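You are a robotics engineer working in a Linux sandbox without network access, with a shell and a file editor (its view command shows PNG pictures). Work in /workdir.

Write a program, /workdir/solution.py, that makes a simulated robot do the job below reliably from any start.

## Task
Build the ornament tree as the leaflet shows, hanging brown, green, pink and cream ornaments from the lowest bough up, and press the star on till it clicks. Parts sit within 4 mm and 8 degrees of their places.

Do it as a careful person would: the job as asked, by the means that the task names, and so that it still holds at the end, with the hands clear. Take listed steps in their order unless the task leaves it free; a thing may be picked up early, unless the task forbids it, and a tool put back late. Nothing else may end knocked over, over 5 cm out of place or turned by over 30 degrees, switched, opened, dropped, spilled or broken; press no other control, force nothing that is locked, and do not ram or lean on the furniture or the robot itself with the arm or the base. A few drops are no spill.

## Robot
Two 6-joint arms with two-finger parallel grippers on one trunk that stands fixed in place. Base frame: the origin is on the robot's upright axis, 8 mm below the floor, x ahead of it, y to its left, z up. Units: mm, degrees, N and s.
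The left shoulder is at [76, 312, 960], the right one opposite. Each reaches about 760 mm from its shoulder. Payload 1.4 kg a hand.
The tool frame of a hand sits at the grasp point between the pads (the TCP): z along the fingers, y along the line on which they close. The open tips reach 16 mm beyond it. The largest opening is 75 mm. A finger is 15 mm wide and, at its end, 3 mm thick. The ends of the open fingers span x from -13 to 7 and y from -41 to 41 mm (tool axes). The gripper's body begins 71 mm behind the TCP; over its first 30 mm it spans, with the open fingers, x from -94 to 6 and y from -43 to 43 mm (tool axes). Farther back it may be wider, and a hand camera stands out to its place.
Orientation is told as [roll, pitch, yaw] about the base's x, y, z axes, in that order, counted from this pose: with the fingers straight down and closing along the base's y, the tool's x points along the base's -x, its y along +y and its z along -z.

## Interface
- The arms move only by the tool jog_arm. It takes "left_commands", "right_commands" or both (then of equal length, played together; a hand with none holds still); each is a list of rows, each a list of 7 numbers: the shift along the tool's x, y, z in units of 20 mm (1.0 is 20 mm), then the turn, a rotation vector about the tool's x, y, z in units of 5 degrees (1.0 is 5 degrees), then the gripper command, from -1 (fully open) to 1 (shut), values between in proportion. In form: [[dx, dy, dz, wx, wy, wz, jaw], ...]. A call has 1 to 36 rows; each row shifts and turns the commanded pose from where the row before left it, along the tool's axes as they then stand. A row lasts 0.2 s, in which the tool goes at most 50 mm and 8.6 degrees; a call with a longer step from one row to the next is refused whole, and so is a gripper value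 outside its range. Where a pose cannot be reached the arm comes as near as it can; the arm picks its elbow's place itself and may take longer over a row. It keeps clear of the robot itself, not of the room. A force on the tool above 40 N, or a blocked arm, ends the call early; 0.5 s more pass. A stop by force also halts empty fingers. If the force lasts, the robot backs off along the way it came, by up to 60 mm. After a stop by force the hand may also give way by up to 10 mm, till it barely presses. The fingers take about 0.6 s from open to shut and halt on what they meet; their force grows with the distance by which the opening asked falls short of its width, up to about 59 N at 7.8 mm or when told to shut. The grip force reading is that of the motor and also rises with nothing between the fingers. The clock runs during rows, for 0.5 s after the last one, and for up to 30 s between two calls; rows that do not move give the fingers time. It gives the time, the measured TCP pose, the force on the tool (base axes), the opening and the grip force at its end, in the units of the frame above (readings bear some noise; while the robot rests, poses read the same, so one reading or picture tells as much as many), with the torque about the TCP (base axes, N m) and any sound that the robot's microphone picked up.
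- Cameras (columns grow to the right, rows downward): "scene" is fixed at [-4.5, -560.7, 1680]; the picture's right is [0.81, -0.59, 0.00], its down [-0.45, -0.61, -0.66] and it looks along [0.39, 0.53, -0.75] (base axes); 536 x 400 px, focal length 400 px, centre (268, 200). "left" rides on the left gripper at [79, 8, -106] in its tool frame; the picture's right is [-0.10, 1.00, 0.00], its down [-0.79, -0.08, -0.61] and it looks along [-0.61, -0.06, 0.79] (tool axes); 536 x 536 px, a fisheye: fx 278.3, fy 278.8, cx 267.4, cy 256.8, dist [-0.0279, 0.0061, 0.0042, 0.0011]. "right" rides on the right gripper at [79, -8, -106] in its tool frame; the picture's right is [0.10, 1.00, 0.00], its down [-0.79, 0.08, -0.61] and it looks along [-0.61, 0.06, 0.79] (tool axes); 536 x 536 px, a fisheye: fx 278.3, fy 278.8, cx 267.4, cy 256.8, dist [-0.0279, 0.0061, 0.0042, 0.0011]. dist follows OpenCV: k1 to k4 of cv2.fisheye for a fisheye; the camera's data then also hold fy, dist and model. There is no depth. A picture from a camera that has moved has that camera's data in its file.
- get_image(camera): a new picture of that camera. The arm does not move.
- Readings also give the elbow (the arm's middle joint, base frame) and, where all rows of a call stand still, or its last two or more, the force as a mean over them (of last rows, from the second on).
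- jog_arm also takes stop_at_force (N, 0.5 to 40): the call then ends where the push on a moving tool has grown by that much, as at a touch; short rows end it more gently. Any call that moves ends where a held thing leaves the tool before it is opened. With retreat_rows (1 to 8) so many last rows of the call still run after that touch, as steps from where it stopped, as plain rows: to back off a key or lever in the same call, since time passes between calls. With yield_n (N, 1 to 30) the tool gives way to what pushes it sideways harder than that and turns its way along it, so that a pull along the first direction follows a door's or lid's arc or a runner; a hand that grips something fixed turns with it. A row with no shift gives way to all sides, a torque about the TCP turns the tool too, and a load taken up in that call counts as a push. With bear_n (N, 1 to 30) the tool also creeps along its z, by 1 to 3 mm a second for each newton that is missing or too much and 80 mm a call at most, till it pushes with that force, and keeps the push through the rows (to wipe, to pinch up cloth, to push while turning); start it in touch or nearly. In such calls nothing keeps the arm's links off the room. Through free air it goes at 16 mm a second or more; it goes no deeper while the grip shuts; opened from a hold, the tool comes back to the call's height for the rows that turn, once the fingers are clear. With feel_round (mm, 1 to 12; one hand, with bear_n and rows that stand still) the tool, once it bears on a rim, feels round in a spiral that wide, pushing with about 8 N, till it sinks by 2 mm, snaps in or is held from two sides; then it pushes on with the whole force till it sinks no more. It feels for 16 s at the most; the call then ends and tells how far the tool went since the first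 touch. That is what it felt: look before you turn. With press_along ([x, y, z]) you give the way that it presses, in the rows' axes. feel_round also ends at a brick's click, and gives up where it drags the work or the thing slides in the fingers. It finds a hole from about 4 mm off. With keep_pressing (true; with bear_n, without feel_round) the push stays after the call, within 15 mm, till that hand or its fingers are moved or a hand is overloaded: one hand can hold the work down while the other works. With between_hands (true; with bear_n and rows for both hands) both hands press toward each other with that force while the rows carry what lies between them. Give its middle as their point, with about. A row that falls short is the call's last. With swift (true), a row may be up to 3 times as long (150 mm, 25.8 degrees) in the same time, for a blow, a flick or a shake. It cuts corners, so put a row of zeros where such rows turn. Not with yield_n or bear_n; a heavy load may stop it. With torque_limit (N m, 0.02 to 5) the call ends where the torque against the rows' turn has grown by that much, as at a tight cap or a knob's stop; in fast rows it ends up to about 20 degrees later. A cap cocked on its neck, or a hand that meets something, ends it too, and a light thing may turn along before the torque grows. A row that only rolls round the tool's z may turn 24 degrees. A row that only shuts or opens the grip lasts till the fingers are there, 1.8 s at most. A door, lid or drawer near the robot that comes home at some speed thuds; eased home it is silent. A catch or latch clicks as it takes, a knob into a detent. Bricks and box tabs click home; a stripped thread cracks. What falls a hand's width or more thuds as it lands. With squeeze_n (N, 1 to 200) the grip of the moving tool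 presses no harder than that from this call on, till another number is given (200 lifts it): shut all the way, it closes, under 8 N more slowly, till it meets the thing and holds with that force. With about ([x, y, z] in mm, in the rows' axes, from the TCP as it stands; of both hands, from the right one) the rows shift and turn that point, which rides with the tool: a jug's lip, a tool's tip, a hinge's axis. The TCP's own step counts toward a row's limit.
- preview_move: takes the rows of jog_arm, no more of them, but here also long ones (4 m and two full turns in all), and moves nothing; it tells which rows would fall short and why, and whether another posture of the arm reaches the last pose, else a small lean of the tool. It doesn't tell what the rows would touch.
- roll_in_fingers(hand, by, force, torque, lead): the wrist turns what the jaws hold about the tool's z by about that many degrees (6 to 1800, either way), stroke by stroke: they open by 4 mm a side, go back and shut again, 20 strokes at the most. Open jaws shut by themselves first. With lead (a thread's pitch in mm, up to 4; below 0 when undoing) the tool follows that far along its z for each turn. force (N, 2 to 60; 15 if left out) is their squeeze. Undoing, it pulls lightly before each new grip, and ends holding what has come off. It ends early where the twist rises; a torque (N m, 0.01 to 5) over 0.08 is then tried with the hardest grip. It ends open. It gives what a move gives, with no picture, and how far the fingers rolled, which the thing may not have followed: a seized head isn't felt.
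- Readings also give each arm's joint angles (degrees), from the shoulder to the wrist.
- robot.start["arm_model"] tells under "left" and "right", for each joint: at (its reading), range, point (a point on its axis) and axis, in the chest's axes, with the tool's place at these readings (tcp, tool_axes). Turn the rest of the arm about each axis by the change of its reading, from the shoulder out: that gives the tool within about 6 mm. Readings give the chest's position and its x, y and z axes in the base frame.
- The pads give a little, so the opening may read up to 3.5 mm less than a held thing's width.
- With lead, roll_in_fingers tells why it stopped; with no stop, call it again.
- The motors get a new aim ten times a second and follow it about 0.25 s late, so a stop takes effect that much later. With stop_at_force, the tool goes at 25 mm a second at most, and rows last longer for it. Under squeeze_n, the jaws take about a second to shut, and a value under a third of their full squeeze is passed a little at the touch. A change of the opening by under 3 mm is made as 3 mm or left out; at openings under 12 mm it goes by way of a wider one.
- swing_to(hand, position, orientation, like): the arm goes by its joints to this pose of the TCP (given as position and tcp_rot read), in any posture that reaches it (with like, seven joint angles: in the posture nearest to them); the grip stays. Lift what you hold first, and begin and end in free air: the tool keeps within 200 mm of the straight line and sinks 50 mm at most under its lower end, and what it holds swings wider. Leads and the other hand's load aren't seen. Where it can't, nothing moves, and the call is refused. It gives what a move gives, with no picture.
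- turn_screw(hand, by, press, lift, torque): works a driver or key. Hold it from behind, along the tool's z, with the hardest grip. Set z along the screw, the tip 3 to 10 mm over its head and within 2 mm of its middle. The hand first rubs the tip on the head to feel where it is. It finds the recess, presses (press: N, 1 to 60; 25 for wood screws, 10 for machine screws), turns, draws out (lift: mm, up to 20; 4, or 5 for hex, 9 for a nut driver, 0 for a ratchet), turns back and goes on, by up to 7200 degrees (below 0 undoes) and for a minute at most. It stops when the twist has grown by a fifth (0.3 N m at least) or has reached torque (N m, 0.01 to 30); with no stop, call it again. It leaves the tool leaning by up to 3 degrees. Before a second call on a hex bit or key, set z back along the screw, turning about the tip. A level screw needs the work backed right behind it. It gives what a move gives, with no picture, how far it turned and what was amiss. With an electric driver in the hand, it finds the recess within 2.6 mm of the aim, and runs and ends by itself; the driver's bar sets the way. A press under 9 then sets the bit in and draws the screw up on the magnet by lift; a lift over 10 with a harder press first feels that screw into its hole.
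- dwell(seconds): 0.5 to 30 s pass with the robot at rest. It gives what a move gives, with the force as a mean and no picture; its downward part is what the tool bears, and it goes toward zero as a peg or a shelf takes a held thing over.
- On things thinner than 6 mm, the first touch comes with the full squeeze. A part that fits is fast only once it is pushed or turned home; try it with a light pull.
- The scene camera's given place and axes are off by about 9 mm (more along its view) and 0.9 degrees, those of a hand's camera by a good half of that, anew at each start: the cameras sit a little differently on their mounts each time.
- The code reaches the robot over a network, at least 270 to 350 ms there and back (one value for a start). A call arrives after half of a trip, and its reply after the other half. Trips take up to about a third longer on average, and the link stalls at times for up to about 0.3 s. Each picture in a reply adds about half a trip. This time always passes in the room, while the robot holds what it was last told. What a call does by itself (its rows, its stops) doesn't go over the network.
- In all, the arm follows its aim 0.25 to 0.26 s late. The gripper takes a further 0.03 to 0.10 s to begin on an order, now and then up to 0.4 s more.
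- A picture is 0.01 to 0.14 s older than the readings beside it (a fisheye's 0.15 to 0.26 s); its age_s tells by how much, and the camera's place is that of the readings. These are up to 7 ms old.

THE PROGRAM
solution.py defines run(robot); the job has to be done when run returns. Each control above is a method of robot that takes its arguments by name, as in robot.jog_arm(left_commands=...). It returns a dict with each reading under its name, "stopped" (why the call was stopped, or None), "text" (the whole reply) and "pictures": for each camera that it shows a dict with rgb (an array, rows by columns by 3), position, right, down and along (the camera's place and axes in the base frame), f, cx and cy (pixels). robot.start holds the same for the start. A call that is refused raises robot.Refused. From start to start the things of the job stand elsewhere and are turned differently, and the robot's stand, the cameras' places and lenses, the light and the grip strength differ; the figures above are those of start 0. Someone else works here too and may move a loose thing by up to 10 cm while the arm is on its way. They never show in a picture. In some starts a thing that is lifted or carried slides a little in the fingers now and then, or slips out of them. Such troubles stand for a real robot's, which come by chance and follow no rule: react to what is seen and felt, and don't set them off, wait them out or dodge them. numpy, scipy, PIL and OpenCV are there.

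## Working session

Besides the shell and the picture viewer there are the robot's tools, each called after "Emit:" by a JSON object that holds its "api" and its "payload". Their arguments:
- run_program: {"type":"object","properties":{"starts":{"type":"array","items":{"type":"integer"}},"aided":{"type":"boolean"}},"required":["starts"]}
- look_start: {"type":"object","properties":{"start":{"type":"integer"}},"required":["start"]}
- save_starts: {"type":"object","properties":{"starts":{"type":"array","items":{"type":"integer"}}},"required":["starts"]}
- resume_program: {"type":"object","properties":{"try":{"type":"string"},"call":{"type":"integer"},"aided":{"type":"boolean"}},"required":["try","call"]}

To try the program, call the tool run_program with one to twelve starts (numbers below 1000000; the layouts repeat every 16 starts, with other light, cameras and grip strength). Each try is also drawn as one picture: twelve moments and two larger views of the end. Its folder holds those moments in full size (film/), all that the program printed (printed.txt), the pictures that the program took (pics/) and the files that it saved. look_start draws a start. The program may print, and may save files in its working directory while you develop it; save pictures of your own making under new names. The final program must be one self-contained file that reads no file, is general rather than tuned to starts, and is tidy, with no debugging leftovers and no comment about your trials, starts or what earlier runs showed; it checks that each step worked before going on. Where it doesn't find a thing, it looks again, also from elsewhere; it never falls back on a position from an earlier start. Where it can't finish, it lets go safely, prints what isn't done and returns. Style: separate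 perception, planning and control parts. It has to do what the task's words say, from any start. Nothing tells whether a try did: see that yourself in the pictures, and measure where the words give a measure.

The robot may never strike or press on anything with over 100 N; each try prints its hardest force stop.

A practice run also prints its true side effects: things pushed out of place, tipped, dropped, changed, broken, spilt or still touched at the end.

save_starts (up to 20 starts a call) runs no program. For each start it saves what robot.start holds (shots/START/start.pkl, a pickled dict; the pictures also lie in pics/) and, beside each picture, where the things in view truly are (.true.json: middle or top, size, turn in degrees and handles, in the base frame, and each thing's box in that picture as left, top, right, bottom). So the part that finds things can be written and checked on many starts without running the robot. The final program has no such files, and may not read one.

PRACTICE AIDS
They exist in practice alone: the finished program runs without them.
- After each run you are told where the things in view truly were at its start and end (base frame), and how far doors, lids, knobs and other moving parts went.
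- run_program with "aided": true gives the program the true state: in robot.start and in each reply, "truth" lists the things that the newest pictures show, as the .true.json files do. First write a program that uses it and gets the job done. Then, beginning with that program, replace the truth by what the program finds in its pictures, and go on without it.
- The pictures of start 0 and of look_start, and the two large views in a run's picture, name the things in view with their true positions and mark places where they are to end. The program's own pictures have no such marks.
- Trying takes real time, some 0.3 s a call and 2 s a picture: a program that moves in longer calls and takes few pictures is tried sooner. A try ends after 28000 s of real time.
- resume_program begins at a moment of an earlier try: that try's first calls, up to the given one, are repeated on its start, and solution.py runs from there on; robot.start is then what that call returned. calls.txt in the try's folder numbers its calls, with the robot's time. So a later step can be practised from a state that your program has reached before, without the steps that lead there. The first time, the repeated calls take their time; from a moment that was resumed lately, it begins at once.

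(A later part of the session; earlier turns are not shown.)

```bash
cd /workdir && cat src/f_find.py src/g_world.py
```

```text
# =============================================================================
# Perception: finding the stand, the furniture and the parts
# =============================================================================

CELL = 3.0


def plane_grid(centre, half, height):
    steps = [np.arange(-h, h + 1, CELL) + c for c, h in zip(centre, np.broadcast_to(half, 2))]
    return np.stack(np.meshgrid(*steps, [height], indexing="ij"), -1)[:, :, 0]


def votes(pictures, material, points):
    """How well the pictures agree that these points show the material; near pictures count more."""
    total, weights = 0.0, 1e-9
    for picture in pictures:
        pixels = picture.project(points)
        weight = sample(picture.free, pixels) * (300 / np.maximum(norm(points - picture.eye), 200)) ** 3
        total, weights = total + weight * sample(picture.likeness[material], pixels) / 255, weights + weight
    return total / (weights + 0.1)


def showing(pictures, points, most):
    """The nearest pictures that have most of the points in view."""
    good = [picture for picture in pictures if sample(picture.free, picture.project(points)).mean() > 0.6]
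    return sorted(good, key=lambda picture: norm(picture.eye - points.mean(0)))[:most]


def peaks(score, count, apart):
    tops = np.argwhere((score == ndimage.maximum_filter(score, round(2 * apart / CELL))) & (score > 0.04))
    return [tuple(top) for top in sorted(tops, key=lambda top: -score[tuple(top)])[:count]]


def find_stand(pictures):
    """The pose of the post's shoulder, and the pictures that it was found in."""
    grid = plane_grid((450, 100), (350, 550), 750)
    disc = ndimage.gaussian_filter(votes(pictures, "walnut", grid), 35 / CELL)
    post = sum(votes(pictures, "wood", grid + height * EZ) for height in (90, 130, 170, 210)) / 4
    for top in peaks(np.sqrt(disc * ndimage.gaussian_filter(post, 1)), 3, 40):
        start = frame(grid[top] + POST * EZ)
        views = showing(pictures, apply(start, np.linspace(0, -POST, 8)[:, None] * EZ), 10)
        guesses = [Guess(STAND, raised(start, z) @ turn(EZ, yaw), (10, 10, 20, 2, 2, 20))
                   for z, yaw in ((0, 0), (-8, 30), (8, 60))]
        best = best_fit(guesses, views, 14)
        if best.support > 0.4:
            return best.pose, views
    raise Setback("the stand is not to be seen")


def slab(centre, yaw, half, low, high):
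    return Block(frame([*centre[:2], (low + high) / 2]) @ turn(EZ, yaw), np.array([*half, (high - low) / 2]))


def find_furniture(pictures, height):
    """The table top and the two boards on it, the left board first."""
    grid = plane_grid((600, 150), (600, 950), height)
    green = ndimage.gaussian_filter(votes(pictures, "table", grid), 1)
    labels, _ = ndimage.label(ndimage.binary_opening(green > 0.35, iterations=2))
    large = np.bincount(labels.ravel())[labels] * (labels > 0) > 1000
    centre, size, yaw = cv2.minAreaRect(np.float32(grid[large][:, :2]))
    if size[0] > size[1]:
        size, yaw = size[::-1], yaw + 90
    table = slab(centre, wrap(yaw, 180), np.divide(size, 2), height - 300, height)
    wood = votes(pictures, "board", grid + BOARD * EZ) * (table.distance(grid) < 1)
    boards = []
    for _ in range(2):
        options = []
        for yaw in np.arange(-44.0, 45, 2):
            turning = cv2.getRotationMatrix2D(np.divide(wood.shape[::-1], 2), -yaw, 1)
            turned = cv2.warpAffine(wood, turning, wood.shape[::-1])
            score = cv2.blur(turned, (91, 95)) - 0.8 * cv2.blur(turned, (101, 105))
            _, best, _, cell = cv2.minMaxLoc(score)
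            options.append((best, yaw, grid[0, 0, :2] + CELL * (cv2.invertAffineTransform(turning) @ [*cell, 1])[::-1]))
        _, yaw, centre = max(options, key=lambda option: option[0])
        boards.append(slab(centre, yaw, (145, 138), height - 20, height + BOARD))
        wood *= boards[-1].distance(grid) > 20
    return table, sorted(boards, key=lambda board: -board.pose[1, 3])


def find_leaflet(cloud, table, height):
    """The leaflet as a slanted slab: the plane that holds most landmarks above the table."""
    points = cloud[(cloud[:, 2] > height + 25) & (table.distance(cloud - 350 * EZ) < 50)]
    if len(points) < 20:
        raise Setback("the leaflet is not to be seen")
    a, b, c = np.random.default_rng(0).choice(points, (3, 300))
    normals = unit(np.cross(b - a, c - a))
    on_plane = (abs(normals @ points.T - dot(normals, a)[:, None]) < 5) & (norm(normals) > 0.5)[:, None]
    points = points[on_plane[on_plane.sum(1).argmax()]]
    pose = frame(points.mean(0), axes_along(np.linalg.svd(points - points.mean(0))[2][2], EZ))
    low, high = np.percentile(apply(inverse(pose), points)[:, 1], [1, 99])
    foot, margin = (height - pose[2, 3]) / pose[2, 0], max(LEAFLET[0] - (high - low) - 15, 30)
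    return box((foot, low - margin, -6), (foot + LEAFLET[1], high + margin, 6)).carried(pose)


class ColourSpace:
    """The pictures' votes for a part's materials in the space round a place."""

    def __init__(self, kind, pictures, place, floors):
        size = norm(kind.corners).max()
        heights = np.arange(min(floors) - 6, max(floors) + min(2 * size, 82), CELL)
        grid = plane_grid(place[:2], size + 15, 0)[:, :, None] + heights[:, None] * EZ
        self.kind, self.origin = kind, grid[0, 0, 0]
        self.votes = {material: votes(pictures, material, grid) for material in kind.probes[0]}

    def mean(self, material, poses, points):
        cells = np.moveaxis((apply(poses, points) - self.origin) / CELL, -1, 0)
        return ndimage.map_coordinates(self.votes[material], cells, order=1).mean(-1)

    def match(self, poses):
        inside, outside = self.kind.probes
        main, *others = (self.mean(material, poses, points) for material, points in inside.items())
        return np.maximum(main - 0.7 * self.mean(self.kind.material, poses, outside), 0) * (1 + sum(others))


def likely_poses(space, rests, place, floors):
    """A few distinct poses whose colours match, bred from random ones that rest in the given way."""
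    kind, random, count = space.kind, np.random.default_rng(0), 700
    places = np.column_stack([random.normal(place[:2], 6, (count, 2)), random.choice(floors, count)])
    poses = frame(places) @ turn(EZ, random.uniform(0, 360, count)) @ random.choice(raised(rests, -kind.lowest(rests)), count)

    def distinct(poses, count):
        match, chosen = space.match(poses), []
        for _ in range(count):
            chosen.append(poses[match.argmax()])
            match[np.einsum("aij,bij->ab", poses[:, :3, :3], (chosen[-1] @ kind.alike)[:, :3, :3]).max(1) > 2.8] -= 9
        return np.array(chosen)

    poses = distinct(poses, 6)
    for step in (4, 3, 2, 1.5, 1):
        twists = random.normal(0, step, (6, 40, 6)) * [1, 1, 0.5, 0.7, 0.7, 2] * (np.arange(40) > 0)[:, None]
        brood = nudged(poses[:, None], twists)
        poses = brood[np.arange(6), space.match(brood).argmax(1)]
    return distinct(poses, 2)


def settle(kind, pictures, place, floors):
    """The best fit of a part that rests near a place, with its merit."""
    best, views = (0.0, None), showing(pictures, place + mirrored((15, 15, 10)), 6)
    if not views:
        return best
    space = ColourSpace(kind, views, place, floors)
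    poses = np.concatenate([likely_poses(space, rests, place, floors) for rests in kind.rests])
    match = space.match(poses)
    for k in np.argsort(-match)[:np.count_nonzero(match > max(0.55 * match.max(), 0.08))]:
        guess = Guess(kind.shape, poses[k], (5, 5, 4, 8, 8, 12))
        fit([guess], views[:4], 5)
        merit = guess.merit * min(space.match(guess.pose) / 0.4, 1) ** 0.5
        best = max(best, (merit, guess), key=lambda option: option[0])
        if not 0.12 < best[0] < 0.85:
            break
    return best


def find_parts(kind, pictures, centre, half, floors, taken, count):
    """Fits of a kind of part in a region of the table, away from the blocks taken: (merit, guess), the best first."""
    scores, thickness = [], -kind.lowest(kind.rests).max()
    for floor in floors:
        grid = plane_grid(centre, half, floor + thickness)
        level = votes(pictures, kind.material, grid) ** 2 * np.all([block.distance(grid) > 0 for block in taken], 0)
        scores.append(ndimage.gaussian_filter(level, 9 / CELL) - ndimage.gaussian_filter(level, 26 / CELL))
    score = np.max(scores, 0)
    places = []
    for top in peaks(score, 20 if kind.family == "bough" else count, 22):
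        labels, _ = ndimage.label(score > 0.4 * score[top])
        patch = grid[(labels == labels[top]) & (norm(grid - grid[top]) < (200 if kind.family == "bough" else 30))]
        if all(norm(patch.mean(0) - place) > 20 for place in places):
            places.append(patch.mean(0))
    found = [settle(kind, pictures, place, floors) for place in places[:count]]
    return sorted((option for option in found if option[1]), key=lambda option: -option[0])


SEEN = 0.42
BETWEEN_ARMS = (1.5, 0.3)


@dataclass(eq=False)
class Part:
    kind: Kind
    pose: np.ndarray

    @property
    def place(self):
        return self.pose[:3, 3]

    @property
    def blocks(self):
        return [block.carried(self.pose) for block in self.kind.blocks]


def fit_load(load, pictures, others=(), unsure=False):
    """Fits a held part, with other guesses, to pictures of which the first is the holding hand's.

    Gives the part's merit, and for each picture the correction that carries fitted poses into its arm's reckoning.
    """
    own, hand = pictures[0], hand_screen(pictures[0])
    spread = (4, 1, 4, 12, 12, 12) if unsure else (3, 1, 3, 3, 6, 3)
    twins = load.kind.lookalikes[:None if unsure and load.kind.family != "bough" else 1]
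    rivals = [Guess(load.kind.shape, own.tool @ load.pose @ twin, spread, own.tool[:3, :3]) for twin in twins]
    held = best_fit(rivals, pictures, 8, BETWEEN_ARMS, [hand]) if unsure else rivals[0]
    views = fit([held, *others, hand], pictures, 6, BETWEEN_ARMS)
    if held.merit > SEEN:
        load.pose = inverse(views[0].tool) @ held.pose
    return held, [picture.tool @ inverse(view.tool) for picture, view in zip(pictures, views)]


class World:
    """What is known of the table: furniture, stand, loose parts, and the parts built in (stand frame)."""

    def __init__(self, pictures, cloud, stand):
        self.stand, self.height = stand, stand[2, 3] - POST - DISC
        self.table, self.boards = find_furniture(pictures, self.height)
        depth, width, top = self.table.half
        room = [box((-900, width + 30, -300), (900, width + 300, 1200)),
                box((depth + 30, -900, -300), (depth + 300, 900, 1200)),
                box((-depth, -width - 600, 0), (depth, -width, top + 30)),
                box((-depth, -width - 600, 0), (depth, -width - 100, top + 160))]
        self.furniture = [self.table, *self.boards, find_leaflet(cloud, self.table, self.height),
                          *(block.carried(self.table.pose) for block in room)]
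        self.loose, self.built = [], []
        for kind, count in KIT.items():
            self.search(kind, pictures, count)
        for x, y in itertools.product(SEAT_ROWS, SEAT_COLUMNS):
            self.furniture.append(drum(24, 0, self.boards[1].half[2] + SEAT).carried(self.boards[1].pose @ frame([x, y, 0])))

    def floors(self, kind):
        return self.height + np.array([0, BOARD] + [BOARD + RAIL] * (kind.family == "bough"))

    def search(self, kind, pictures, count, centre=(430, 100), half=(330, 720)):
        """Adds up to so many parts of a kind that the pictures show and that are not known yet."""
        taken = [Block(b.pose, b.half, b.radius + 3, b.cylinder) for part in self.loose + self.tree for b in part.blocks]
        taken.append(drum(92 if kind is TRUNK else 14, -POST - DISC, 0).carried(self.stand))
        tries = 6 if kind.family == "bough" else count + 1
        added = []
        for merit, guess in find_parts(kind, pictures, centre, half, self.floors(kind), taken, tries):
            apart = all(norm(guess.pose[:3, 3] - part.place) > 24 for part in self.loose + self.tree)
            if merit > SEEN and apart and len(added) < count:
                added.append(Part(kind, guess.pose))
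                self.loose.append(added[-1])
        return added

    def examine(self, part, pictures):
        """Takes a loose part's pose from close pictures; tells whether it is still there."""
        kind = part.kind
        _, found = settle(kind, pictures, part.place, self.floors(kind))
        starts = [part.pose] + ([found.pose] if found else [])
        best = best_fit([Guess(kind.shape, start @ twin, (5, 5, 4, 8, 8, 15)) for start in starts for twin in kind.lookalikes],
                        pictures, 5)
        if best.merit > SEEN:
            part.pose = upright(best.pose) if abs(best.pose[2, 2]) > 0.995 else best.pose
        return best.merit > SEEN

    def square_up(self, pictures):
        """Takes the turn of the square post from close pictures."""
        rivals = [Guess(STAND, self.stand @ turn(EZ, yaw), (4, 4, 4, 0.5, 0.5, 20)) for yaw in (0, 22, 45, -22)]
        self.stand = upright(best_fit(rivals, pictures, 5, BETWEEN_ARMS).pose)

    def tree_guess(self, without=None):
        solids, wires = list(STAND.solids), []
        for part in self.built:
            if part is not without:
                hangs = part.kind.family == "ornament"
                solids += [Solid("" if hangs else s.material, apply(part.pose, s.corners)) for s in part.kind.shape.solids]
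                wires += [apply(part.pose, wire) for wire in part.kind.shape.wires if not hangs]
        return Guess(Shape(solids, wires), self.stand, (4, 4, 3, 0.4, 0.4, 1.5))

    def bed(self, part):
        """What a loose part lies on, reckoned from the part itself."""
        level = part.kind.lowest(part.pose)
        on_rails = part.kind.family == "bough" and level > self.height + BOARD + 3
        floor = drum(130 if on_rails else 60, -20, 0).carried(frame([*part.place[:2], level - on_rails * (RAIL + 2)]))
        return [floor] + [box((-31, -17, -14), (31, 17, -6)).carried(part.pose)] * bool(on_rails)

    @property
    def tree(self):
        return [Part(part.kind, self.stand @ part.pose) for part in self.built]

    def blocks(self, without=None):
        parts = [block for part in self.loose + self.tree if part is not without for block in part.blocks]
        return ROBOT_BODY + self.furniture + [block.carried(self.stand) for block in STAND_BLOCKS] + parts
```

```bash
cd /workdir && cat src/h_plan.py src/i_grasp.py
```

```text
# =============================================================================
# Planning: clearance and paths
# =============================================================================

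ROBOT_BODY = [box((-150, -440, 835), (158, 440, 895)), Block(frame([-100, 0, 1300]), (45, 45, 420), cylinder=True),
              *(Block(frame([60, y, 950]), (55, 55, 55), cylinder=True) for y in (300, -300))]
UNEXPLORED = [box((230, -900, 600), (1200, 900, 1022)), box((560, -900, 600), (1200, 900, 1110)),
              box((100, 570, 600), (1200, 900, 1600))]
PARKED = np.array([-35.0, -28, 100, 75, 90, -20])
SURVEY = np.array([[-20.0, -7, 91, 78, 91, 4], [-15, 13, 70, 78, 103, 61], [5, 14, 66, 78, 112, 75],
                   [0, 13, 70, 80, 90, 0], [-25, 1, 80, 78, 66, -40], [-18, 11, 72, 82, 68, -98],
                   [24, 1, 84, 80, 74, -77], [28, 17, 66, 74, 85, -11], [39, -2, 87, 68, 112, 55]])
CAMERA = np.array([79.0, 0, -106])
FAR = 45.0


@cache
def hand_spheres(side, opening):
    """Spheres (x, y, z, radius) that fill the gripper and its camera, in the tool frame."""
    spheres = []
    for z, back, thickness in ((13.8, -5, 3), (7, -11, 3.7), (0, -17, 4.5), (-8, -25, 5.5), (-16, -32, 7),
                               (-26, -41, 11), (-38, -53, 15), (-50, -70, 19), (-62, -96, 23)):
        radius, front = thickness / 2, 8 - z / 14
        for x in np.linspace(back + radius, front - radius, round((front - back) / max(thickness, 6.5))):
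            spheres += [(x, sign * (opening / 2 + radius), z, radius) for sign in (1, -1)]
    spheres += [(x, y, -83, 18) for x in (-80, -56, -32, -6) for y in (-30, -10, 10, 30)]
    spheres += [(x, y, -80, 15) for x in (-87, -1) for y in (-37, 37)]
    spheres += [(-44, 0, z, 37) for z in (-110, -138, -166)] + [(-82, 0, -104, 21)]
    spheres += [(x, 5 * side, -124, 11) for x in (0, 15, 30, 45, 60)] + [(88, 9 * side, -120, 24)]
    return np.array(spheres, float)


LINK_SPHERES = {
    1: np.array([(0, 0, 170, 40), (0, 0, 264, 58)], float),
    2: np.array([(40, 0, 45, 55), (100, 0, 60, 40), (150, 0, 60, 40), (200, 0, 60, 40)], float),
    3: np.array([(0, 0, 0, 46), (30, 0, 45, 36), (74, 0, 52, 35), (74, 0, 78, 35)], float),
}
ARM_SPHERES = sum(map(len, LINK_SPHERES.values()))


def carried_spheres(pose, spheres):
    centres = apply(pose, spheres[:, :3])
    return np.concatenate([centres, np.broadcast_to(spheres[:, 3:], centres.shape[:-1] + (1,))], -1)


def gaps(spheres, blocks):
    """Each sphere's distance to the nearest block, up to FAR."""
    flat = spheres.reshape(-1, 4)
    x, y, z, radius = np.ascontiguousarray(flat.T, np.float32)
    nearest = np.full(len(flat), FAR)
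    for block in blocks:
        centre = np.float32(block.pose[:3, 3])
        extent = np.float32(abs(block.pose[:3, :3]) @ block.half + block.radius + FAR)
        near = np.flatnonzero((abs(z - centre[2]) - radius < extent[2]) & (abs(y - centre[1]) - radius < extent[1]))
        near = near[abs(x[near] - centre[0]) - radius[near] < extent[0]]
        if len(near):
            nearest[near] = np.minimum(nearest[near], block.distance(flat[near, :3]) - flat[near, 3])
    return nearest.reshape(spheres.shape[:-1])


@dataclass
class Space:
    """The room in which one arm moves, with its opening and with spheres round its load (tool frame)."""

    model: ArmModel
    blocks: list
    opening: float = 75.0
    load: np.ndarray = field(default_factory=lambda: np.zeros((0, 4)))

    def spheres(self, links):
        hand = np.vstack([hand_spheres(self.model.side, round(self.opening)), self.load])
        return np.concatenate([carried_spheres(links[k], s) for k, s in (*LINK_SPHERES.items(), (5, hand))], -2)

    def obstacles(self, joints):
        """The arm in a posture, as the other arm has to reckon with it."""
        spheres = self.spheres(self.model.links(joints))
        return [Cluster(spheres[:ARM_SPHERES] + [0, 0, 0, 10]), Cluster(spheres[ARM_SPHERES:])]

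    def clearance(self, joints):
        """Free distance round the arm for each posture; far below zero if the joints do not allow it."""
        allowed = self.model.slack(joints) > 1
        links = self.model.links(joints[allowed])
        spheres = self.spheres(links)
        hand = spheres[:, ARM_SPHERES:]
        beside = (hand[..., :3] - links[1][:, None, :3, 3]) @ links[1][:, :3, :3]
        beside[..., 2] -= np.clip(beside[..., 2], 0, 264)
        result = np.full(allowed.shape, -99.0)
        result[allowed] = np.minimum(gaps(spheres, self.blocks).min(-1), (norm(beside) - hand[..., 3]).min(-1) - 50)
        return result

    def travel_of(self, joints):
        """How far any part of the arm goes from each posture to the next."""
        return norm(np.diff(self.spheres(self.model.links(joints))[..., :3], axis=0)).max(-1)

    def between(self, start, end):
        return np.linspace(start, end, int(self.travel_of(np.linspace(start, end, 5)).sum() / 9) + 2)

    def corners(self, start, goal):
        """Postures joined by free straight legs, found by growing random trees from both ends."""
        ends = np.array([start, goal])
        at_ends = self.clearance(ends)
        places = self.model.tool(ends)[:, :3, 3]

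        def free_part(a, b):
            joints = self.between(a, b)
            away = norm(self.model.tool(joints)[:, None, :3, 3] - places) + abs(joints[:, None] - ends).max(-1)
            free = self.clearance(joints) >= np.minimum((at_ends - 1.5 + 0.08 * away).min(1), 16)
            return joints[:np.argmin(np.r_[True, free[1:], False])], free[1:].all()

        if free_part(start, goal)[1]:
            return ends
        random = np.random.default_rng(0)
        trees = [[[start]], [[goal]]]
        for step in range(500):
            own, other = trees[step % 2], trees[1 - step % 2]
            if random.random() < 0.7:
                twist = np.r_[random.normal([0, 0, 90], 60), random.normal(0, 20, 3)] * random.uniform(0.3, 1.5)
                aim = self.model.solve(nudged(self.model.tool(own[random.integers(len(own))][-1]), twist))
            else:
                aim = random.uniform([-70, -30, 50, 0, 50, -100], [70, 40, 130, 85, 130, 100])
            if np.isnan(aim).any():
                continue
            branch = min(own, key=lambda way: norm(way[-1] - aim))
            reached, _ = free_part(branch[-1], aim)
            if len(reached) < 3:
                continue
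            own.append(branch + [reached[-1]])
            facing = min(other, key=lambda way: norm(way[-1] - reached[-1]) * random.uniform(0.6, 1))
            if free_part(reached[-1], facing[-1])[1]:
                way = (own[-1] + facing[::-1])[::-1 if step % 2 else 1]
                way = [q for a, b in itertools.pairwise(way) for q in np.linspace(a, b, 4)[:-1]] + [goal]
                kept = [0]
                for k in range(len(way) - 1):
                    if k == kept[-1]:
                        kept.append(next((j for j in range(len(way) - 1, k + 1, -1) if free_part(way[k], way[j])[1]), k + 1))
                return np.array(way)[kept]
        raise Setback("found no free way for the arm")

    def path(self, start, goal, speed=42.0):
        """One posture for each row of a free way, slower near obstacles and at corners."""
        rows = []
        for a, b in itertools.pairwise(self.corners(start, goal)):
            joints = self.between(a, b)
            steps = self.travel_of(joints)
            run = np.r_[0, np.cumsum(steps)]
            pace = np.clip(np.minimum(1.2 * self.clearance(joints), 10 + np.minimum(run, 0.5 * (run[-1] - run))), 8, speed)
            clock = np.r_[0, np.cumsum(steps / pace[1:] + 1e-6)]
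            share = np.interp(np.linspace(0, clock[-1], int(clock[-1]) + 2)[1:], clock, np.linspace(0, 1, len(clock)))
            rows.append(a + share[:, None] * (b - a))
        return np.concatenate(rows)


def tool_axes(heading, pitch, roll=0.0):
    """The tool pointing down, then rolled, pitched (below zero: pointing ahead) and headed."""
    return turn(EZ, heading) @ turn(EY, pitch) @ turn(EX, roll) @ turn(EY, 180)


def in_sight(points, eyes, blocks):
    """The share of the points that each eye can see past the blocks."""
    toward = eyes[:, None, None] - points[:, None]
    line = points[:, None] + toward * np.geomspace(0.04, 0.9, 22)[:, None]
    return (gaps(np.concatenate([line, np.full(line.shape[:-1] + (1,), 2.5)], -1), blocks).min(-1) > 0).mean(-1)


def viewpoint(space, start, points, screens, rate, random, distance):
    """A posture from which the camera sees the points past the screens; rate judges the directions to look from."""
    count, model, target = 6000, space.model, points.mean(0)
    heading = bearing(target - model.base[:3, 3]) + random.normal(0, 12, count)
    pitch, roll, spin = random.uniform([-125, -85, -110], [20, 85, 110], (count, 3)).T
    rays = rotation(random.uniform([-18, -18, 0], [18, 0, 0], (count, 3))) @ EZ
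    away = distance + random.exponential(45, count)
    tools = frame(target) @ tool_axes(heading, pitch, roll) @ turn(EZ, spin) @ frame(-CAMERA - away[:, None] * rays)
    joints, eyes = model.solve(tools), apply(tools, CAMERA)
    merit = rate(unit(eyes - target)) - away / 120 - np.nan_to_num(norm(joints - start)) / 250
    order = np.argsort(-merit)
    best = (-np.inf, None)
    for batch in np.array_split(order[model.slack(joints[order]) > 3], 16):
        if not len(batch) or merit[batch[0]] < best[0]:
            break
        batch = batch[space.clearance(joints[batch]) > 18]
        if len(batch):
            total = merit[batch] + 5 * (in_sight(points, eyes[batch], screens) - 1)
            best = max(best, (total.max(), batch[total.argmax()]))
    if best[1] is None:
        raise Setback("found no place to look from")
    return joints[best[1]]


# =============================================================================
# Planning: grasps, hand-overs and places
# =============================================================================

SPARE = 11.0
HOVER = 12.0
APPROACH = 45.0


@dataclass
class Grasps:
    """Tool poses in a part's frame, the widths that they grip, and how good they are for carrying and for placing."""

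    tool: np.ndarray
    width: np.ndarray
    carrying: np.ndarray
    placing: np.ndarray

    def __getitem__(self, index):
        return Grasps(self.tool[index], self.width[index], self.carrying[index], self.placing[index])


def hand_gaps(side, tools, openings, blocks):
    """The least distance from the blocks of a hand at each of the tool poses."""
    least, steps = np.zeros(len(tools)), np.round(openings / 2) * 2
    for opening in np.unique(steps):
        least[steps == opening] = gaps(carried_spheres(tools[steps == opening], hand_spheres(side, opening)), blocks).min(-1)
    return least


@cache
def grasps_for(kind, count=10000):
    """Random grasps of a kind of part, in which the hand touches it only with the pads."""
    random = np.random.default_rng(0)
    spin, depth, flat = random.uniform(0, 360, count), random.uniform(2, 7, count), random.random(count) < 0.35
    spot, (slant, carrying, placing) = np.zeros((count, 3)), np.zeros((3, count))
    if kind.family == "bough":
        length, askew = kind.shape.wires[0][0, 0], ~flat & (random.random(count) < 0.55)
        spot[:, 0] = random.uniform(8 - length, length - 8, count) * np.where(askew, 1, random.random(count))
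        spin = random.choice([0, 180], count)
        slant = askew * random.uniform(-60, 60, count) + flat * random.choice([-90, 90], count)
        across, lean = np.interp(abs(spot[:, 0]), [16, length], [25, 13]), np.radians(abs(slant))
        width = across * np.cos(lean) + 12 * np.sin(lean)
        # A slanted grip holds two opposite edges, of which one lies deeper between the fingers.
        stagger = askew * abs(across * np.sin(lean) - 12 * np.cos(lean))
        depth = depth + 5 * ~flat - stagger / 2 * (lean > 0.2)
        carrying, placing = -abs(spot[:, 0]) / 80 - askew * (1 + stagger / 8), np.where(askew, -np.inf, -abs(spot[:, 0]) / 40)
    elif kind.family == "trunk":
        spot[:, 2] = random.uniform(-18, 23, count)
        width, carrying = 34 - 0.16 * spot[:, 2], -abs(spot[:, 2]) / 60
    elif kind.family == "bead":
        width = np.full(count, 31.0)
    elif kind.family == "star":
        spot[:, 2] = np.where(flat, random.uniform(0, 8, count), random.uniform(-40, -32, count))
        spin = random.choice([0, 180], count) + ~flat * random.normal(90, 25, count)
        width, depth, placing = np.where(flat, 10.0, 20.0), depth + 4, np.where(flat, 0, -np.inf)
    else:
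        slant, width = random.normal(0, 4 if "drop" in kind.name else 30, count), np.full(count, 44.0)
        carrying = -abs(slant) / 90
    tool = frame(spot) @ turn(EZ, spin) @ turn(EX, slant) @ turn(EY, random.uniform(0, 360, count)) @ frame(-depth[:, None] * EZ)
    return Grasps(tool, width, carrying - (depth / 16) ** 2, placing)[hand_gaps(1, tool, width + 6, kind.blocks) > 0]


def lifted(tool, heights):
    """The tool drawn upward within the plane of its fingers."""
    closing = tool[..., :3, 1]
    return frame(np.asarray(heights, float)[:, None] * unit(EZ - closing * closing[..., 2:])[..., None, :]) @ tool[..., None, :, :]


def withdrawn(tool, distances):
    return tool[..., None, :, :] @ frame(-np.asarray(distances, float)[:, None] * EZ)


def ease(model, legs, wanted, strict=True):
    """How easily an arm runs through legs (tool poses by grasp, openings, blocks), for the wanted grasps."""
    least_slack, least_room = (5, 1) if strict else (1.5, -2)
    slack, room = np.where(wanted, 99.0, -99.0), np.full(len(wanted), FAR)
    for tools, _, _ in legs:
        left = slack > least_slack
        slack[left] = np.minimum(slack[left], model.slack(model.solve(tools[left])).min(-1))
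    for tools, openings, blocks in legs:
        steps = np.round(openings / 4) * 4
        for k, opening in itertools.product(range(tools.shape[1]), np.unique(steps)):
            left = (slack > least_slack) & (room > least_room) & (steps == opening)
            if left.any():
                room[left] = np.minimum(room[left], Space(model, blocks, opening).clearance(model.solve(tools[left, k])))
    merit = -5 / np.maximum(slack, 1) - 3 / np.maximum(room + 1, 1)
    return np.where((slack > least_slack) & (room > least_room), merit, -np.inf)


def varied(tools, merit, count, apart=25.0):
    """Indices of the best tool poses that differ clearly from each other."""
    merit, chosen = merit.copy(), []
    marks = apply(tools, np.array([[0, 0, 0], [0, 0, -70], [70, 0, -70]]))
    while len(chosen) < count and merit.max() > -np.inf:
        chosen.append(merit.argmax())
        merit[norm(marks - marks[chosen[-1]]).max(-1) < apart] = -np.inf
    return np.array(chosen, int)


@dataclass(eq=False)
class Step:
    """One part's way onto the tree, as its poses in the stand's frame."""

    kind: Kind
    way: np.ndarray


def hook_way(limb):
    """An ornament's poses in a bough's frame: before the hook's tip, round its dip, and hanging."""
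    _, dip, tip = limb.shape.wires[0]
    return frame(np.array([tip + [HOVER, 0, -1], dip + [1, 0, 3], dip - (RING_RADIUS - 2) * EZ]) - RING_HEIGHT * EZ)


def leaflet_stages():
    """The leaflet's stages in their order; the steps within a stage may be taken in any order."""
    stages, height = [], -POST
    for level, (limb, trinket) in enumerate(zip(BOUGHS, ORNAMENTS)):
        for kind in (BEAD if level else TRUNK, limb):
            way = frame((np.array([[PIN + HOVER], [0], [height]]) + kind.height / 2) * EZ) @ turn(EZ, 90 * level)
            stages.append([Step(kind, way)])
            height += kind.height
        stages.append([Step(trinket, way[-1] @ end @ hook_way(limb)) for end in limb.alike])
    return stages + [[Step(STAR, frame((np.array([[PIN + HOVER], [PIN], [0]]) + STAR_TUBE) * EZ))]]


@dataclass
class Meeting:
    """A hand-over: the giver's posture and the taker's grasp."""

    merit: float
    joints: np.ndarray
    grasp: Grasps


class Planner:
    """Finds how a part gets to one of the steps' places: in one hand, or passed from hand to hand."""

    def __init__(self, models, steps, stand, blocks, table, random):
        self.models, self.kind, self.blocks, self.table, self.random = models, steps[0].kind, blocks, table, random
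        self.grasps = grasps_for(self.kind)
        self.ways = [(step, alike, stand @ step.way @ alike) for step in steps for alike in self.kind.alike]
        self.placeable, self.offers = cache(self.placeable), cache(self.offers)

    def partner(self, model):
        return self.models[model is self.models[0]]

    def placing(self, model, grasps, strict=True):
        """The merit, by way and grasp, of taking the part along the way and letting go of it."""
        merits = []
        for _, _, way in self.ways:
            dense = np.concatenate([way[:1]] + [straight(a, b, 25) for a, b in itertools.pairwise(way)])[::-1]
            leaving = withdrawn(way[-1] @ grasps.tool, [0, 15, 30, APPROACH])
            legs = [(dense @ grasps.tool[:, None], grasps.width, self.blocks),
                    (leaving, grasps.width + SPARE, self.blocks + Part(self.kind, way[-1]).blocks)]
            merits.append(grasps.placing + ease(model, legs, grasps.placing > -np.inf, strict))
        return np.array(merits)

    def placeable(self, model):
        return self.grasps.carrying + self.placing(model, self.grasps).max(0)

    def way_for(self, model, grasp):
        """The best step, and turn of the part, for an arm that holds it like this; None if there is none."""
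        merits = self.placing(model, grasp, strict=False)[:, 0]
        return self.ways[merits.argmax()][:2] if merits.max() > -np.inf else None

    def offers(self, model, count=2500):
        """Postures in which an arm may hold a part out to the other one, and their merits."""
        places = self.random.uniform([300, -130, 880], [540, 130, 1160], (count, 3))
        pitch, roll, spin = self.random.uniform([-135, -80, -112], [0, 80, 112], (count, 3)).T
        joints = model.solve(frame(places) @ tool_axes(bearing(places - model.base[:3, 3]), pitch, roll) @ turn(EZ, spin))
        inland = (self.table.half - abs(apply(inverse(self.table.pose), places)))[:, :2].min(1)
        merit = -5 / np.maximum(model.slack(joints), 1) + np.minimum(inland - 200, 0) / 150 - (places[:, 2] - 880) / 600
        good = Space(model, self.blocks).clearance(joints) > 25
        return joints[good], merit[good]

    def finger_room(self, giver, held, taken):
        """The least gap between the two hands as the taker comes in and the giver draws back."""
        between, room = inverse(held.tool) @ taken.tool, FAR
        for opening, back, ahead in ((0, 0, (0, 20, APPROACH)), (SPARE, 0, (0,)), (SPARE, 20, (0,)), (SPARE, APPROACH, (0,))):
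            hand = [Cluster(carried_spheres(frame(-back * EZ), hand_spheres(giver.side, round(held.width[0] + opening))))]
            for distance in ahead:
                tools = between @ frame(-distance * EZ)
                room = np.minimum(room, hand_gaps(-giver.side, tools, taken.width + SPARE - opening, hand))
        return room

    def meetings(self, giver, held, merit):
        """Hand-overs from a grasp to grasps of the other hand with the given merits, the better ones first."""
        taker, (postures, offer_merit) = self.partner(giver), self.offers(giver)
        chosen = varied(self.grasps.tool, merit, 250, 12)
        room = self.finger_room(giver, held, self.grasps[chosen])
        chosen, merit = chosen[room > 4], merit[chosen[room > 4]] - 6 / room[room > 4]
        load = carried_spheres(inverse(held.tool[0]), self.kind.spheres)
        parts, giving = giver.tool(postures) @ inverse(held.tool[0]), Space(giver, self.blocks, held.width[0], load)
        for k in varied(self.grasps.tool[chosen], merit, 40) if len(chosen) else ():
            taken = self.grasps[chosen[k:k + 1]]
            tools = withdrawn(parts @ taken.tool[0], [0, APPROACH])
            slack = taker.slack(taker.solve(tools)).min(-1)
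            total = np.where(slack > 8, merit[k] + offer_merit - 5 / np.maximum(slack, 1), -np.inf)
            for p in np.argsort(-total)[:min(5, np.count_nonzero(slack > 8))]:
                taking, joints = Space(taker, self.blocks), taker.solve(tools[p])
                spheres, (links, hand) = taking.spheres(taker.links(joints)), giving.obstacles(postures[p])
                leaving = giver.solve(withdrawn(giver.tool(postures[p]), [0, APPROACH]))
                if min(giving.clearance(leaving).min(), taking.clearance(joints).min(),
                       gaps(spheres, [links]).min(), gaps(spheres[:, :ARM_SPHERES], [hand]).min()) > 18:
                    yield Meeting(total[p], postures[p], taken)
                    break

    def meeting(self, giver, held, twice=True):
        """The best hand-over after which the taker can place the part, or else pass it back for that."""
        taker = self.partner(giver)
        found = list(itertools.islice(self.meetings(giver, held, self.placeable(taker)), 4))
        if twice and not found:
            for meeting in itertools.islice(self.meetings(giver, held, self.grasps.carrying + self.grasps.placing), 8):
                if second := self.meeting(taker, meeting.grasp, twice=False):
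                    found.append(Meeting(meeting.merit + second.merit, meeting.joints, meeting.grasp))
        return max(found, key=lambda meeting: meeting.merit, default=None)

    def picking(self, model, part, bed):
        tools, width, blocks = lifted(part.pose @ self.grasps.tool, [0, 20, APPROACH]), self.grasps.width, self.blocks + bed
        return ease(model, [(tools, width + SPARE, blocks), (tools[:, :1], width, blocks)], width > 0)

    def pick(self, part, bed):
        """(merit, arm model, grasp) for taking up a loose part with as few hand-overs as may be; None if there is none."""
        picking = {model: self.picking(model, part, bed) for model in self.models}
        direct = {model: merit + self.placeable(model) for model, merit in picking.items() if merit.max() > -np.inf}
        options = [(merit.max(), model, merit.argmax()) for model, merit in direct.items() if merit.max() > -np.inf]
        for twice in (False, True):
            if max((merit for merit, _, _ in options), default=-np.inf) > (-np.inf if twice else -5):
                break
            for model, merit in picking.items():
                for k in varied(self.grasps.tool, merit + self.grasps.carrying, 2 if twice else 6):
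                    if meeting := self.meeting(model, self.grasps[[k]], twice):
                        options.append((merit[k] + self.grasps.carrying[k] + meeting.merit, model, k))
        if options:
            merit, model, k = max(options, key=lambda option: option[0])
            return merit, model, self.grasps[[k]]
```

```bash
cd /workdir && cat src/m_ctl.py src/n_crew.py src/p_job.py src/x.py src/e7.py src/dog.py
```

```text
# =============================================================================
# Control
# =============================================================================

def stated_tool(reply, hand):
    axes = Rotation.from_euler("xyz", reply[hand + "_tcp_rot"], degrees=True).as_matrix()
    return frame(reply[hand + "_position"], axes @ np.diag([-1.0, 1, -1]))


class Arm:
    """One arm, commanded in true poses; its load is a part in the tool frame."""

    def __init__(self, robot, hand):
        self.robot, self.hand = robot, hand
        self.nominal, self.model = ArmModel(hand), ArmModel(hand)
        self.mount = inverse(stated_tool(robot.start, hand)) @ stated_camera(robot.start["pictures"][hand])
        self.jaw, self.load = -1.0, None
        self.read(robot.start)
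        # The pose last commanded, and the twist by which it leads the tool when nothing touches.
        self.aim, self.lead = self.stated, np.zeros(6)

    def read(self, reply):
        self.reply = reply
        self.stated = stated_tool(reply, self.hand)
        self.readings = self.nominal.solve(self.stated)
        if np.isnan(self.readings).any():
            self.readings = np.delete(reply[self.hand + "_joint angles"], 2)
        self.opening = reply[self.hand + "_grip_width"]
        self.force = np.array(reply[self.hand + "_force"])

    @property
    def joints(self):
        return self.model.joints(self.readings)

    @property
    def tool(self):
        return self.model.tool(self.joints)

    def space(self, blocks):
        load = carried_spheres(self.load.pose, self.load.kind.spheres) if self.load else np.zeros((0, 4))
        return Space(self.model, blocks, self.opening, load)

    @property
    def obstacles(self):
        return self.space([]).obstacles(self.joints)

    def jog(self, rows, **options):
        """One call; tells whether it ran to its end."""
        self.read(self.robot.jog_arm(**{self.hand + "_commands": rows}, **options))
        through = not self.reply["stopped"] and "out of reach" not in self.reply["text"]
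        for row in np.array(rows):
            self.aim = self.aim @ frame(20 * row[:3], rotation(5 * row[3:6])) if through else self.stated
        if self.load and (self.opening < 4 or "left the tool" in self.reply["text"]):
            kind, self.load = self.load.kind, None
            raise Setback(f"the {kind.name} slipped out of the {self.hand} hand")
        return through

    def still(self, count):
        return [[0.0] * 6 + [self.jaw]] * count

    def rows(self, poses):
        joints = self.model.solve(np.asarray(poses))
        if np.isnan(joints).any():
            raise Setback("a pose is out of reach")
        rows, last = [], self.aim
        for goal in nudged(self.nominal.tool(self.model.readings(joints)), self.lead):
            for pose in straight(last, goal, 48, 8.4):
                step, last = inverse(last) @ pose, pose
                rows.append(np.r_[step[:3, 3] / 20, rotation_vector(step) / 5, self.jaw].tolist())
        return rows

    def follow(self, poses, rest=0, touching=False, **options):
        if not touching:
            self.lead = twist_between(self.stated, self.aim)
        rows = self.rows(poses) + self.still(rest)
        if not all(self.jog(rows[k:k + 36], **options) for k in range(0, len(rows), 36)):
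            raise Setback(f"the {self.hand} arm was held up on its way")

    def move(self, *poses, step=8.0, **options):
        legs = itertools.pairwise([self.tool, *poses])
        self.follow(np.concatenate([straight(start, end, step, step / 2) for start, end in legs]), **options)

    def reach(self, *poses, step=8.0):
        """Moves through free air and makes up for what the soft joints fall short by."""
        self.move(*poses, step=step)
        for _ in range(2):
            if 1 < norm(twist_between(self.tool, poses[-1])) < 6:
                self.move(poses[-1])

    def open_to(self, width):
        self.jaw = max(1 - width / 37.5, -1)
        self.jog(self.still(1))

    def shut(self, force):
        self.jaw = 1.0
        self.jog(self.still(1), squeeze_n=force)

    def picture(self):
        data = self.robot.get_image(camera=self.hand)["pictures"][self.hand]
        return Picture(self.hand, data, self.mount, self.opening, self.model)


class Crew:
    """Both arms, moving and looking clear of each other and of all that is known."""

    def __init__(self, robot):
        self.arms = [Arm(robot, hand) for hand in HANDS]
        self.random = np.random.default_rng(0)
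        self.world = None

    def other(self, arm):
        return self.arms[arm is self.arms[0]]

    def blocks(self, without=None):
        return self.world.blocks(without) if self.world else ROBOT_BODY + UNEXPLORED

    def make_room(self, arm, postures):
        """Parks the other arm if it is idle and stands near any of these postures."""
        other = self.other(arm)
        if not other.load and gaps(arm.space([]).spheres(arm.model.links(postures)), other.obstacles).min() < 16:
            self.travel(other, PARKED)

    def travel(self, arm, joints):
        if abs(arm.joints - joints).max() > 0.2:
            path = arm.space(self.blocks() + self.other(arm).obstacles).path(arm.joints, joints)
            arm.follow(arm.model.tool(path), rest=1)

    def go(self, arm, joints):
        self.make_room(arm, np.linspace(arm.joints, joints, 12)[2:])
        self.travel(arm, joints)

    def unfold(self):
        for arm in self.arms:
            arm.move(frame([*arm.tool[:2, 3], 1065]) @ tool_axes(0, -25), step=16)
        for arm in self.arms:
            self.travel(arm, PARKED)

    def look(self, arm, points, rate, without=None, distance=160.0):
        """A picture of some points, from a direction that rate likes."""
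        other = self.other(arm)
        space = arm.space(self.blocks() + (other.obstacles if other.load else []))
        screens = self.blocks(without) + (Space(other.model, [], other.opening).obstacles(other.joints) if other.load else [])
        self.go(arm, viewpoint(space, arm.joints, points, screens, rate, self.random, distance))
        return arm.picture()


# =============================================================================
# The job
# =============================================================================

SQUEEZE = {"trunk": 30, "bead": 30, "bough": 45, "ornament": 4, "star": 200}


def telling_points(part):
    """The points of a part that tell most about how it is turned."""
    if part.kind.family == "ornament":
        return apply(part.pose, part.kind.shape.wires[0][:-1:8])
    if part.kind.family == "star":
        return apply(part.pose, np.array([[0, 0, -STAR_TUBE], [0, 0, -30], [15, 0, 0], [-15, 0, 0]]))
    return apply(part.pose, part.kind.shape.holes[int(part.pose[2, 2] < 0)])


class Builder(Crew):
    def study_post(self):
        points, bearings, pictures = apply(self.world.stand, np.array([[0, 0, 0], [0, 0, -50]])), [], []
        arm = min(self.arms, key=lambda arm: norm(arm.model.base[:3, 3] - points[0]))

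        def novelty(toward):
            return np.min([abs(wrap(bearing(toward) - seen, 90)) for seen in bearings] + [22 + 0 * toward[:, 0]], 0) / 8 - abs(toward[:, 2] - 0.35)

        for _ in range(4):
            pictures.append(self.look(arm, points, novelty, distance=140))
            bearings.append(bearing(pictures[-1].eye - points[0]))
        self.world.square_up(pictures)

    def planner(self, steps, without=None):
        world = self.world
        return Planner([arm.model for arm in self.arms], steps, world.stand, world.blocks(without), world.table, self.random)

    def examine(self, part):
        arm = min(self.arms, key=lambda arm: norm(arm.model.base[:3, 3] - part.place))
        points = np.vstack([telling_points(part), [part.place] * 2])
        first = self.look(arm, points, lambda toward: -abs(angle(toward, EZ) - 20) / 15, part)
        seen = first.eye - part.place
        second = self.look(arm, points, lambda toward: -abs(angle(toward, seen) - 45) / 12 + toward[:, 2], part)
        return self.world.examine(part, [first, second])

    def grip(self, arm, kind, pose, grasp):
        arm.shut(SQUEEZE[kind.family])
        if not 0.55 * grasp.width[0] < arm.opening < grasp.width[0] + 6:
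            arm.open_to(grasp.width[0] + SPARE)
            arm.move(withdrawn(arm.tool, [APPROACH])[0])
            raise Setback(f"the {arm.hand} hand missed the {kind.name}")
        arm.load = Part(kind, inverse(grasp.tool[0]))

    def take(self, arm, part, grasp):
        arm.open_to(grasp.width[0] + SPARE)
        self.go(arm, arm.model.solve(lifted(part.pose @ grasp.tool[0], [APPROACH])[0]))
        guess = best_fit([Guess(part.kind.shape, part.pose, (2.5, 2.5, 1, 0.5, 0.5, 1))], [arm.picture()], 5, (0.01, 0.01))
        if guess.support < SEEN:
            raise Setback(f"the {part.kind.name} is no longer where it was")
        arm.reach(*lifted(guess.pose @ grasp.tool[0], [30, 0]))
        self.grip(arm, part.kind, guess.pose, grasp)
        self.world.loose.remove(part)
        arm.move(raised(arm.tool, 12), lifted(arm.tool, [APPROACH])[0], touching=True)

    def let_go(self, arm):
        arm.load = None
        arm.open_to(arm.opening + SPARE + 3)
        arm.move(withdrawn(arm.tool, [APPROACH])[0], touching=True)

    def side_view(self, arm, points):
        """The other hand's picture of a held part, across the holding hand's view of it."""
        held = Part(arm.load.kind, arm.tool @ arm.load.pose)
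        own, axis = unit(apply(arm.tool, CAMERA) - held.place), held.pose[:3, 2] * np.sign(held.pose[2, 2])
        steep = {"trunk": 0.8, "bead": 0.8, "bough": 0.6}.get(held.kind.family, 0.35)
        return self.look(self.other(arm), np.vstack([telling_points(held), *points]),
                         lambda toward: -2 * (toward @ own) ** 2 - 12 * (toward @ axis - steep) ** 2 * steep)

    def hand_over(self, giver, meeting):
        taker, load, grasp = self.other(giver), giver.load, meeting.grasp
        self.go(giver, meeting.joints)
        taker.open_to(grasp.width[0] + SPARE)
        self.go(taker, taker.model.solve(withdrawn(giver.tool @ load.pose @ grasp.tool[0], [APPROACH])[0]))
        held, (_, correction) = fit_load(load, [giver.picture(), taker.picture()])
        taker.reach(*withdrawn(correction @ held.pose @ grasp.tool[0], [35, 0]))
        self.grip(taker, load.kind, correction @ held.pose, grasp)
        self.let_go(giver)

    def aim_at(self, arm, step, alike, side, unsure=False):
        """The tool's poses along a step's way, from pictures that show both the held part and the tree."""
        world = self.world
        limb = next(part for part in world.built[::-1] if part.kind.family == "bough") if step.kind.family == "ornament" else None
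        tree = world.tree_guess(limb)
        target = Guess(limb.kind.shape, world.stand @ limb.pose, (3, 3, 3, 1, 1.5, 2)) if limb else tree
        held, (correction, _) = fit_load(arm.load, [arm.picture(), side], [tree, target][:1 + bool(limb)], unsure)
        if min(held.support, target.support) < SEEN:
            raise Setback(f"the {step.kind.name} and the tree are not both to be seen")
        world.stand = upright(correction @ tree.pose)
        stand = correction @ target.pose @ (inverse(limb.pose) if limb else frame())
        return stand @ step.way @ alike @ inverse(arm.load.pose)

    def thread(self, arm, step, alike, tools):
        helper = self.other(arm)
        arm.reach(raised(tools[1], PIN + 3), step=4)
        arm.move(raised(tools[1], 5), step=4)
        arm.move(raised(tools[1], -9), step=2.5, touching=True)
        tools = self.aim_at(arm, step, alike, helper.picture())
        print('ENTRY', twist_between(tools[1], arm.tool))
        if arm.tool[2, 3] > tools[1][2, 3] - 4:
            arm.move(raised(arm.tool, PIN + HOVER), touching=True)
            raise Setback(f"the {step.kind.name} did not go onto the post")
        self.make_room(arm, arm.model.solve(straight(tools[1], tools[2])))
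        arm.move(raised(tools[2], -1), touching=True)
        print('SEAT', twist_between(tools[2], arm.tool))

    def hang(self, arm, step, alike, tools):
        arm.move(tools[1], step=5)
        arm.move(raised(tools[2], 1), step=3)
        print('SEAT', twist_between(tools[2], arm.tool))

    def press_on(self, arm, step, alike, tools):
        arm.reach(raised(tools[1], 3), step=4)
        for depth in (8, 0, -8, -16, -24, -32):
            arm.move(raised(tools[2], depth), step=3, touching=True)
            print('PRESS', depth, twist_between(tools[2], arm.tool))
            if "click" in arm.reply["text"]:
                print(arm.reply["text"], arm.reply.keys())
                break
        self.aim_at(arm, step, alike, self.other(arm).picture())
        arm.move(raised(tools[2], arm.tool[2, 3] - tools[2][2, 3]), touching=True)

    def held_grasp(self, arm):
        return Grasps(inverse(arm.load.pose)[None], np.array([arm.opening]), np.zeros(1), arm.placing)

    def fetch(self, steps):
        parts = [part for part in self.world.loose if part.kind is steps[0].kind]
        part = min(parts, key=lambda part: norm(part.place - self.world.stand[:3, 3]))
        if not self.examine(part):
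            raise Setback(f"the {part.kind.name} is no longer where it was")
        merit, model, grasp = self.planner(steps, part).pick(part, self.world.bed(part))
        arm = self.arms[model.side < 0]
        print('PICK', arm.hand, merit, grasp.tool[0, :3, 3], grasp.tool[0, :3, 1], grasp.tool[0, :3, 2], grasp.width)
        self.take(arm, part, grasp)
        arm.placing = grasp.placing

    def deliver(self, steps):
        planner = self.planner(steps)
        for _ in range(5):
            arm = next(arm for arm in self.arms if arm.load)
            choice = planner.way_for(arm.model, self.held_grasp(arm))
            if not choice:
                fit_load(arm.load, [arm.picture()])
                meeting = planner.meeting(arm.model, self.held_grasp(arm))
                if not meeting:
                    raise Setback(f"found no way to place the {arm.load.kind.name}")
                g = meeting.grasp
                print('PASS', meeting.merit, g.tool[0, :3, 3], g.tool[0, :3, 1], g.tool[0, :3, 2], g.width)
                self.hand_over(arm, meeting)
                self.other(arm).placing = meeting.grasp.placing
                continue
            step, alike = choice
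            way = self.world.stand @ step.way @ alike
            self.go(arm, arm.model.solve(way[0] @ inverse(arm.load.pose)))
            goal = apply(way[1], RING_HEIGHT * EZ + 8 * EZ) if step.kind.family == "ornament" else apply(self.world.stand, (PIN + 6) * EZ)
            self.aim_at(arm, step, alike, self.side_view(arm, [goal, goal]), unsure=True)
            choice = planner.way_for(arm.model, self.held_grasp(arm))
            if not choice:
                continue
            step, alike = choice
            hover = self.world.stand @ step.way[0] @ alike @ inverse(arm.load.pose)
            print('HOVER', twist_between(arm.tool, hover))
            if norm(twist_between(arm.tool, hover)) > 12:
                continue
            arm.move(hover, rest=1)
            tools = self.aim_at(arm, step, alike, self.other(arm).picture())
            print('HOVER', twist_between(arm.tool, tools[0]))
            {"ornament": self.hang, "star": self.press_on}.get(step.kind.family, self.thread)(arm, step, alike, tools)
            self.let_go(arm)
            self.world.built.append(Part(step.kind, step.way[-1]))
            steps.remove(step)
            return
        raise Setback("too many")


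import pickle,time,sys
np.set_printoptions(precision=2,suppress=True,linewidth=170)
class _U(pickle.Unpickler):
    def find_class(self,m,n): return globals()[n] if m=='__main__' else super().find_class(m,n)
def _load(f): return _U(open(f,'rb')).load()
def which(robot):
    return min(range(16),key=lambda s:norm(np.subtract(_load(f'/workdir/shots/{s}/start.pkl')['left_position'],robot.start['left_position'])))
PICS=[];JOGS=[]
_jog=Arm.jog
def _j(self,rows,**o):
    try: return _jog(self,rows,**o)
    finally:
        r=self.reply;odd=[l for l in r['text'].splitlines() if l.strip() and not l.startswith(('left_','right_','chest','time_s','left joints','right joints'))]
        JOGS.append((self.hand,self.aim,self.stated,self.force,r[self.hand+'_torque']))
        print(f"{'!!' if odd else '  '}{r['time_s']:.0f} {self.hand[0]} n{len(rows)}",o or '',self.tool[:3,3].round(1),'lead',twist_between(self.stated,self.aim).round(1),'F',self.force.round(),'w',self.opening,' '.join(odd)[:300])
Arm.jog=_j
_pic=Arm.picture
def _p(self):
    p=_pic(self);p.n=len(PICS);PICS.append(0);pickle.dump([p.__dict__],open(f'p{p.n}.pkl','wb'));return p
Arm.picture=_p
def truly(robot,name,cam='scene'):
    return [(t['centre'],t['yaw'],t['tilt']) for t in robot.get_image(camera=cam)['truth'] if name in t['name']]
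def setup(robot):
    s=which(robot);C=Builder(robot);_,E,_=_load(f'/workdir/cal/{s}.pkl')
    for a in C.arms: a.model.set_errors(E[a.hand])
    C.unfold();W=C.world=_load(f'/workdir/cal/w{s}.pkl');K={k.name:k for k in KIT}
    W.furniture[8:len(W.furniture)-8]=[]
    for p in W.loose: p.kind=K[p.kind.name]
    return C,W
NS=[0]
def shot(gs,views,c,half=45,name=''):
    ims=[]
    for p in views:
        u=p.project(c);h=half*278/norm(c-p.eye);s=-150/h;M=np.array([[s,0,150-s*u[0]],[0,s,150-s*u[1]]]);im=cv2.warpAffine(cv2.convertScaleAbs(p.rgb[...,::-1],alpha=1.3),M,(300,300),flags=cv2.INTER_CUBIC)
        for k,g in enumerate(gs):
            for m in visible_marks(g,gs,p):
                for x in p.project(apply(g.pose,m[1]))*s+M[:,2]: cv2.circle(im,tuple(int(v) for v in np.round(x*4)),3,[(0,0,255),(255,255,0),(255,0,255),(0,255,0)][k%4],-1,cv2.LINE_AA,2)
        cv2.putText(im,f'{NS[0]} {name} {p.hand[0]}{p.n}',(3,14),0,0.45,(255,255,255));ims.append(im)
    cv2.imwrite(f'd{NS[0]:03d}.png',np.hstack(ims));print('shot',NS[0],name,' | '.join(f'{g.support:.2f} '+' '.join(f'{k}{v:.2f}' for k,v in g.seen.items()) for g in gs if g.seen));NS[0]+=1
_fit=fit;LAST={}
def fit(gs,ps,*a,**k):
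    v=_fit(gs,ps,*a,**k);f=sys._getframe(1).f_code.co_name
    if f=='fit_load': shot(gs,v,gs[0].pose[:3,3],55,sys._getframe(2).f_code.co_name)
    elif f=='best_fit': LAST[id(gs[0])]=v
    return v
_bf=best_fit
def best_fit(r,ps,*a,**k):
    LAST.clear();p0=r[0].pose;g=_bf(r,ps,*a,**k);f=sys._getframe(1).f_code.co_name
    if f not in('fit_load','find_stand'): shot([g],LAST[id(g)],g.pose[:3,3],55,f)
    print('   rivals',np.array([x.merit for x in r]),twist_between(p0,g.pose).round(1));return g
_fl=fit_load
def fit_load(load,*a,**k):
    p0=load.pose;r=_fl(load,*a,**k);print('   inhand',twist_between(p0,load.pose).round(1));return r
def run(robot):
    C,W=setup(robot);C.study_post();ty=[t for t in robot.start['truth'] if 'stand' in t['name']][0]['yaw'];print('yaw error',wrap(bearing(W.stand[:3,0])-ty,90))
    try:
      for stage in leaflet_stages():
        for attempt in range(4):
            if not stage: break
            k=stage[0].kind;print('=====',k.name,C.arms[0].reply['time_s'],round(time.process_time()))
            try:
                if not any(a.load for a in C.arms): C.fetch(stage)
                C.deliver(stage)
            except Setback as e: print('SETBACK',e)
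            T=robot.get_image(camera='scene')['truth'];st=[t for t in T if 'stand' in t['name']]
            if st: print('TRUE',st[0]['centre'],st[0]['yaw'],[(np.subtract(t['centre'],st[0]['centre']).tolist(),round(wrap(t['yaw']-st[0]['yaw'],90)),t['tilt']) for t in T if all(w in t['name'].split() for w in k.name.split())])
        if stage: return
    finally: pickle.dump(JOGS,open('jogs.pkl','wb'))
import faulthandler as _fh, sys as _sys
_fh.dump_traceback_later(WATCHDOG_S, exit=True, file=open('watchdog.txt','w'))
_sys.stdout=open('log.txt','w',buffering=1)
```

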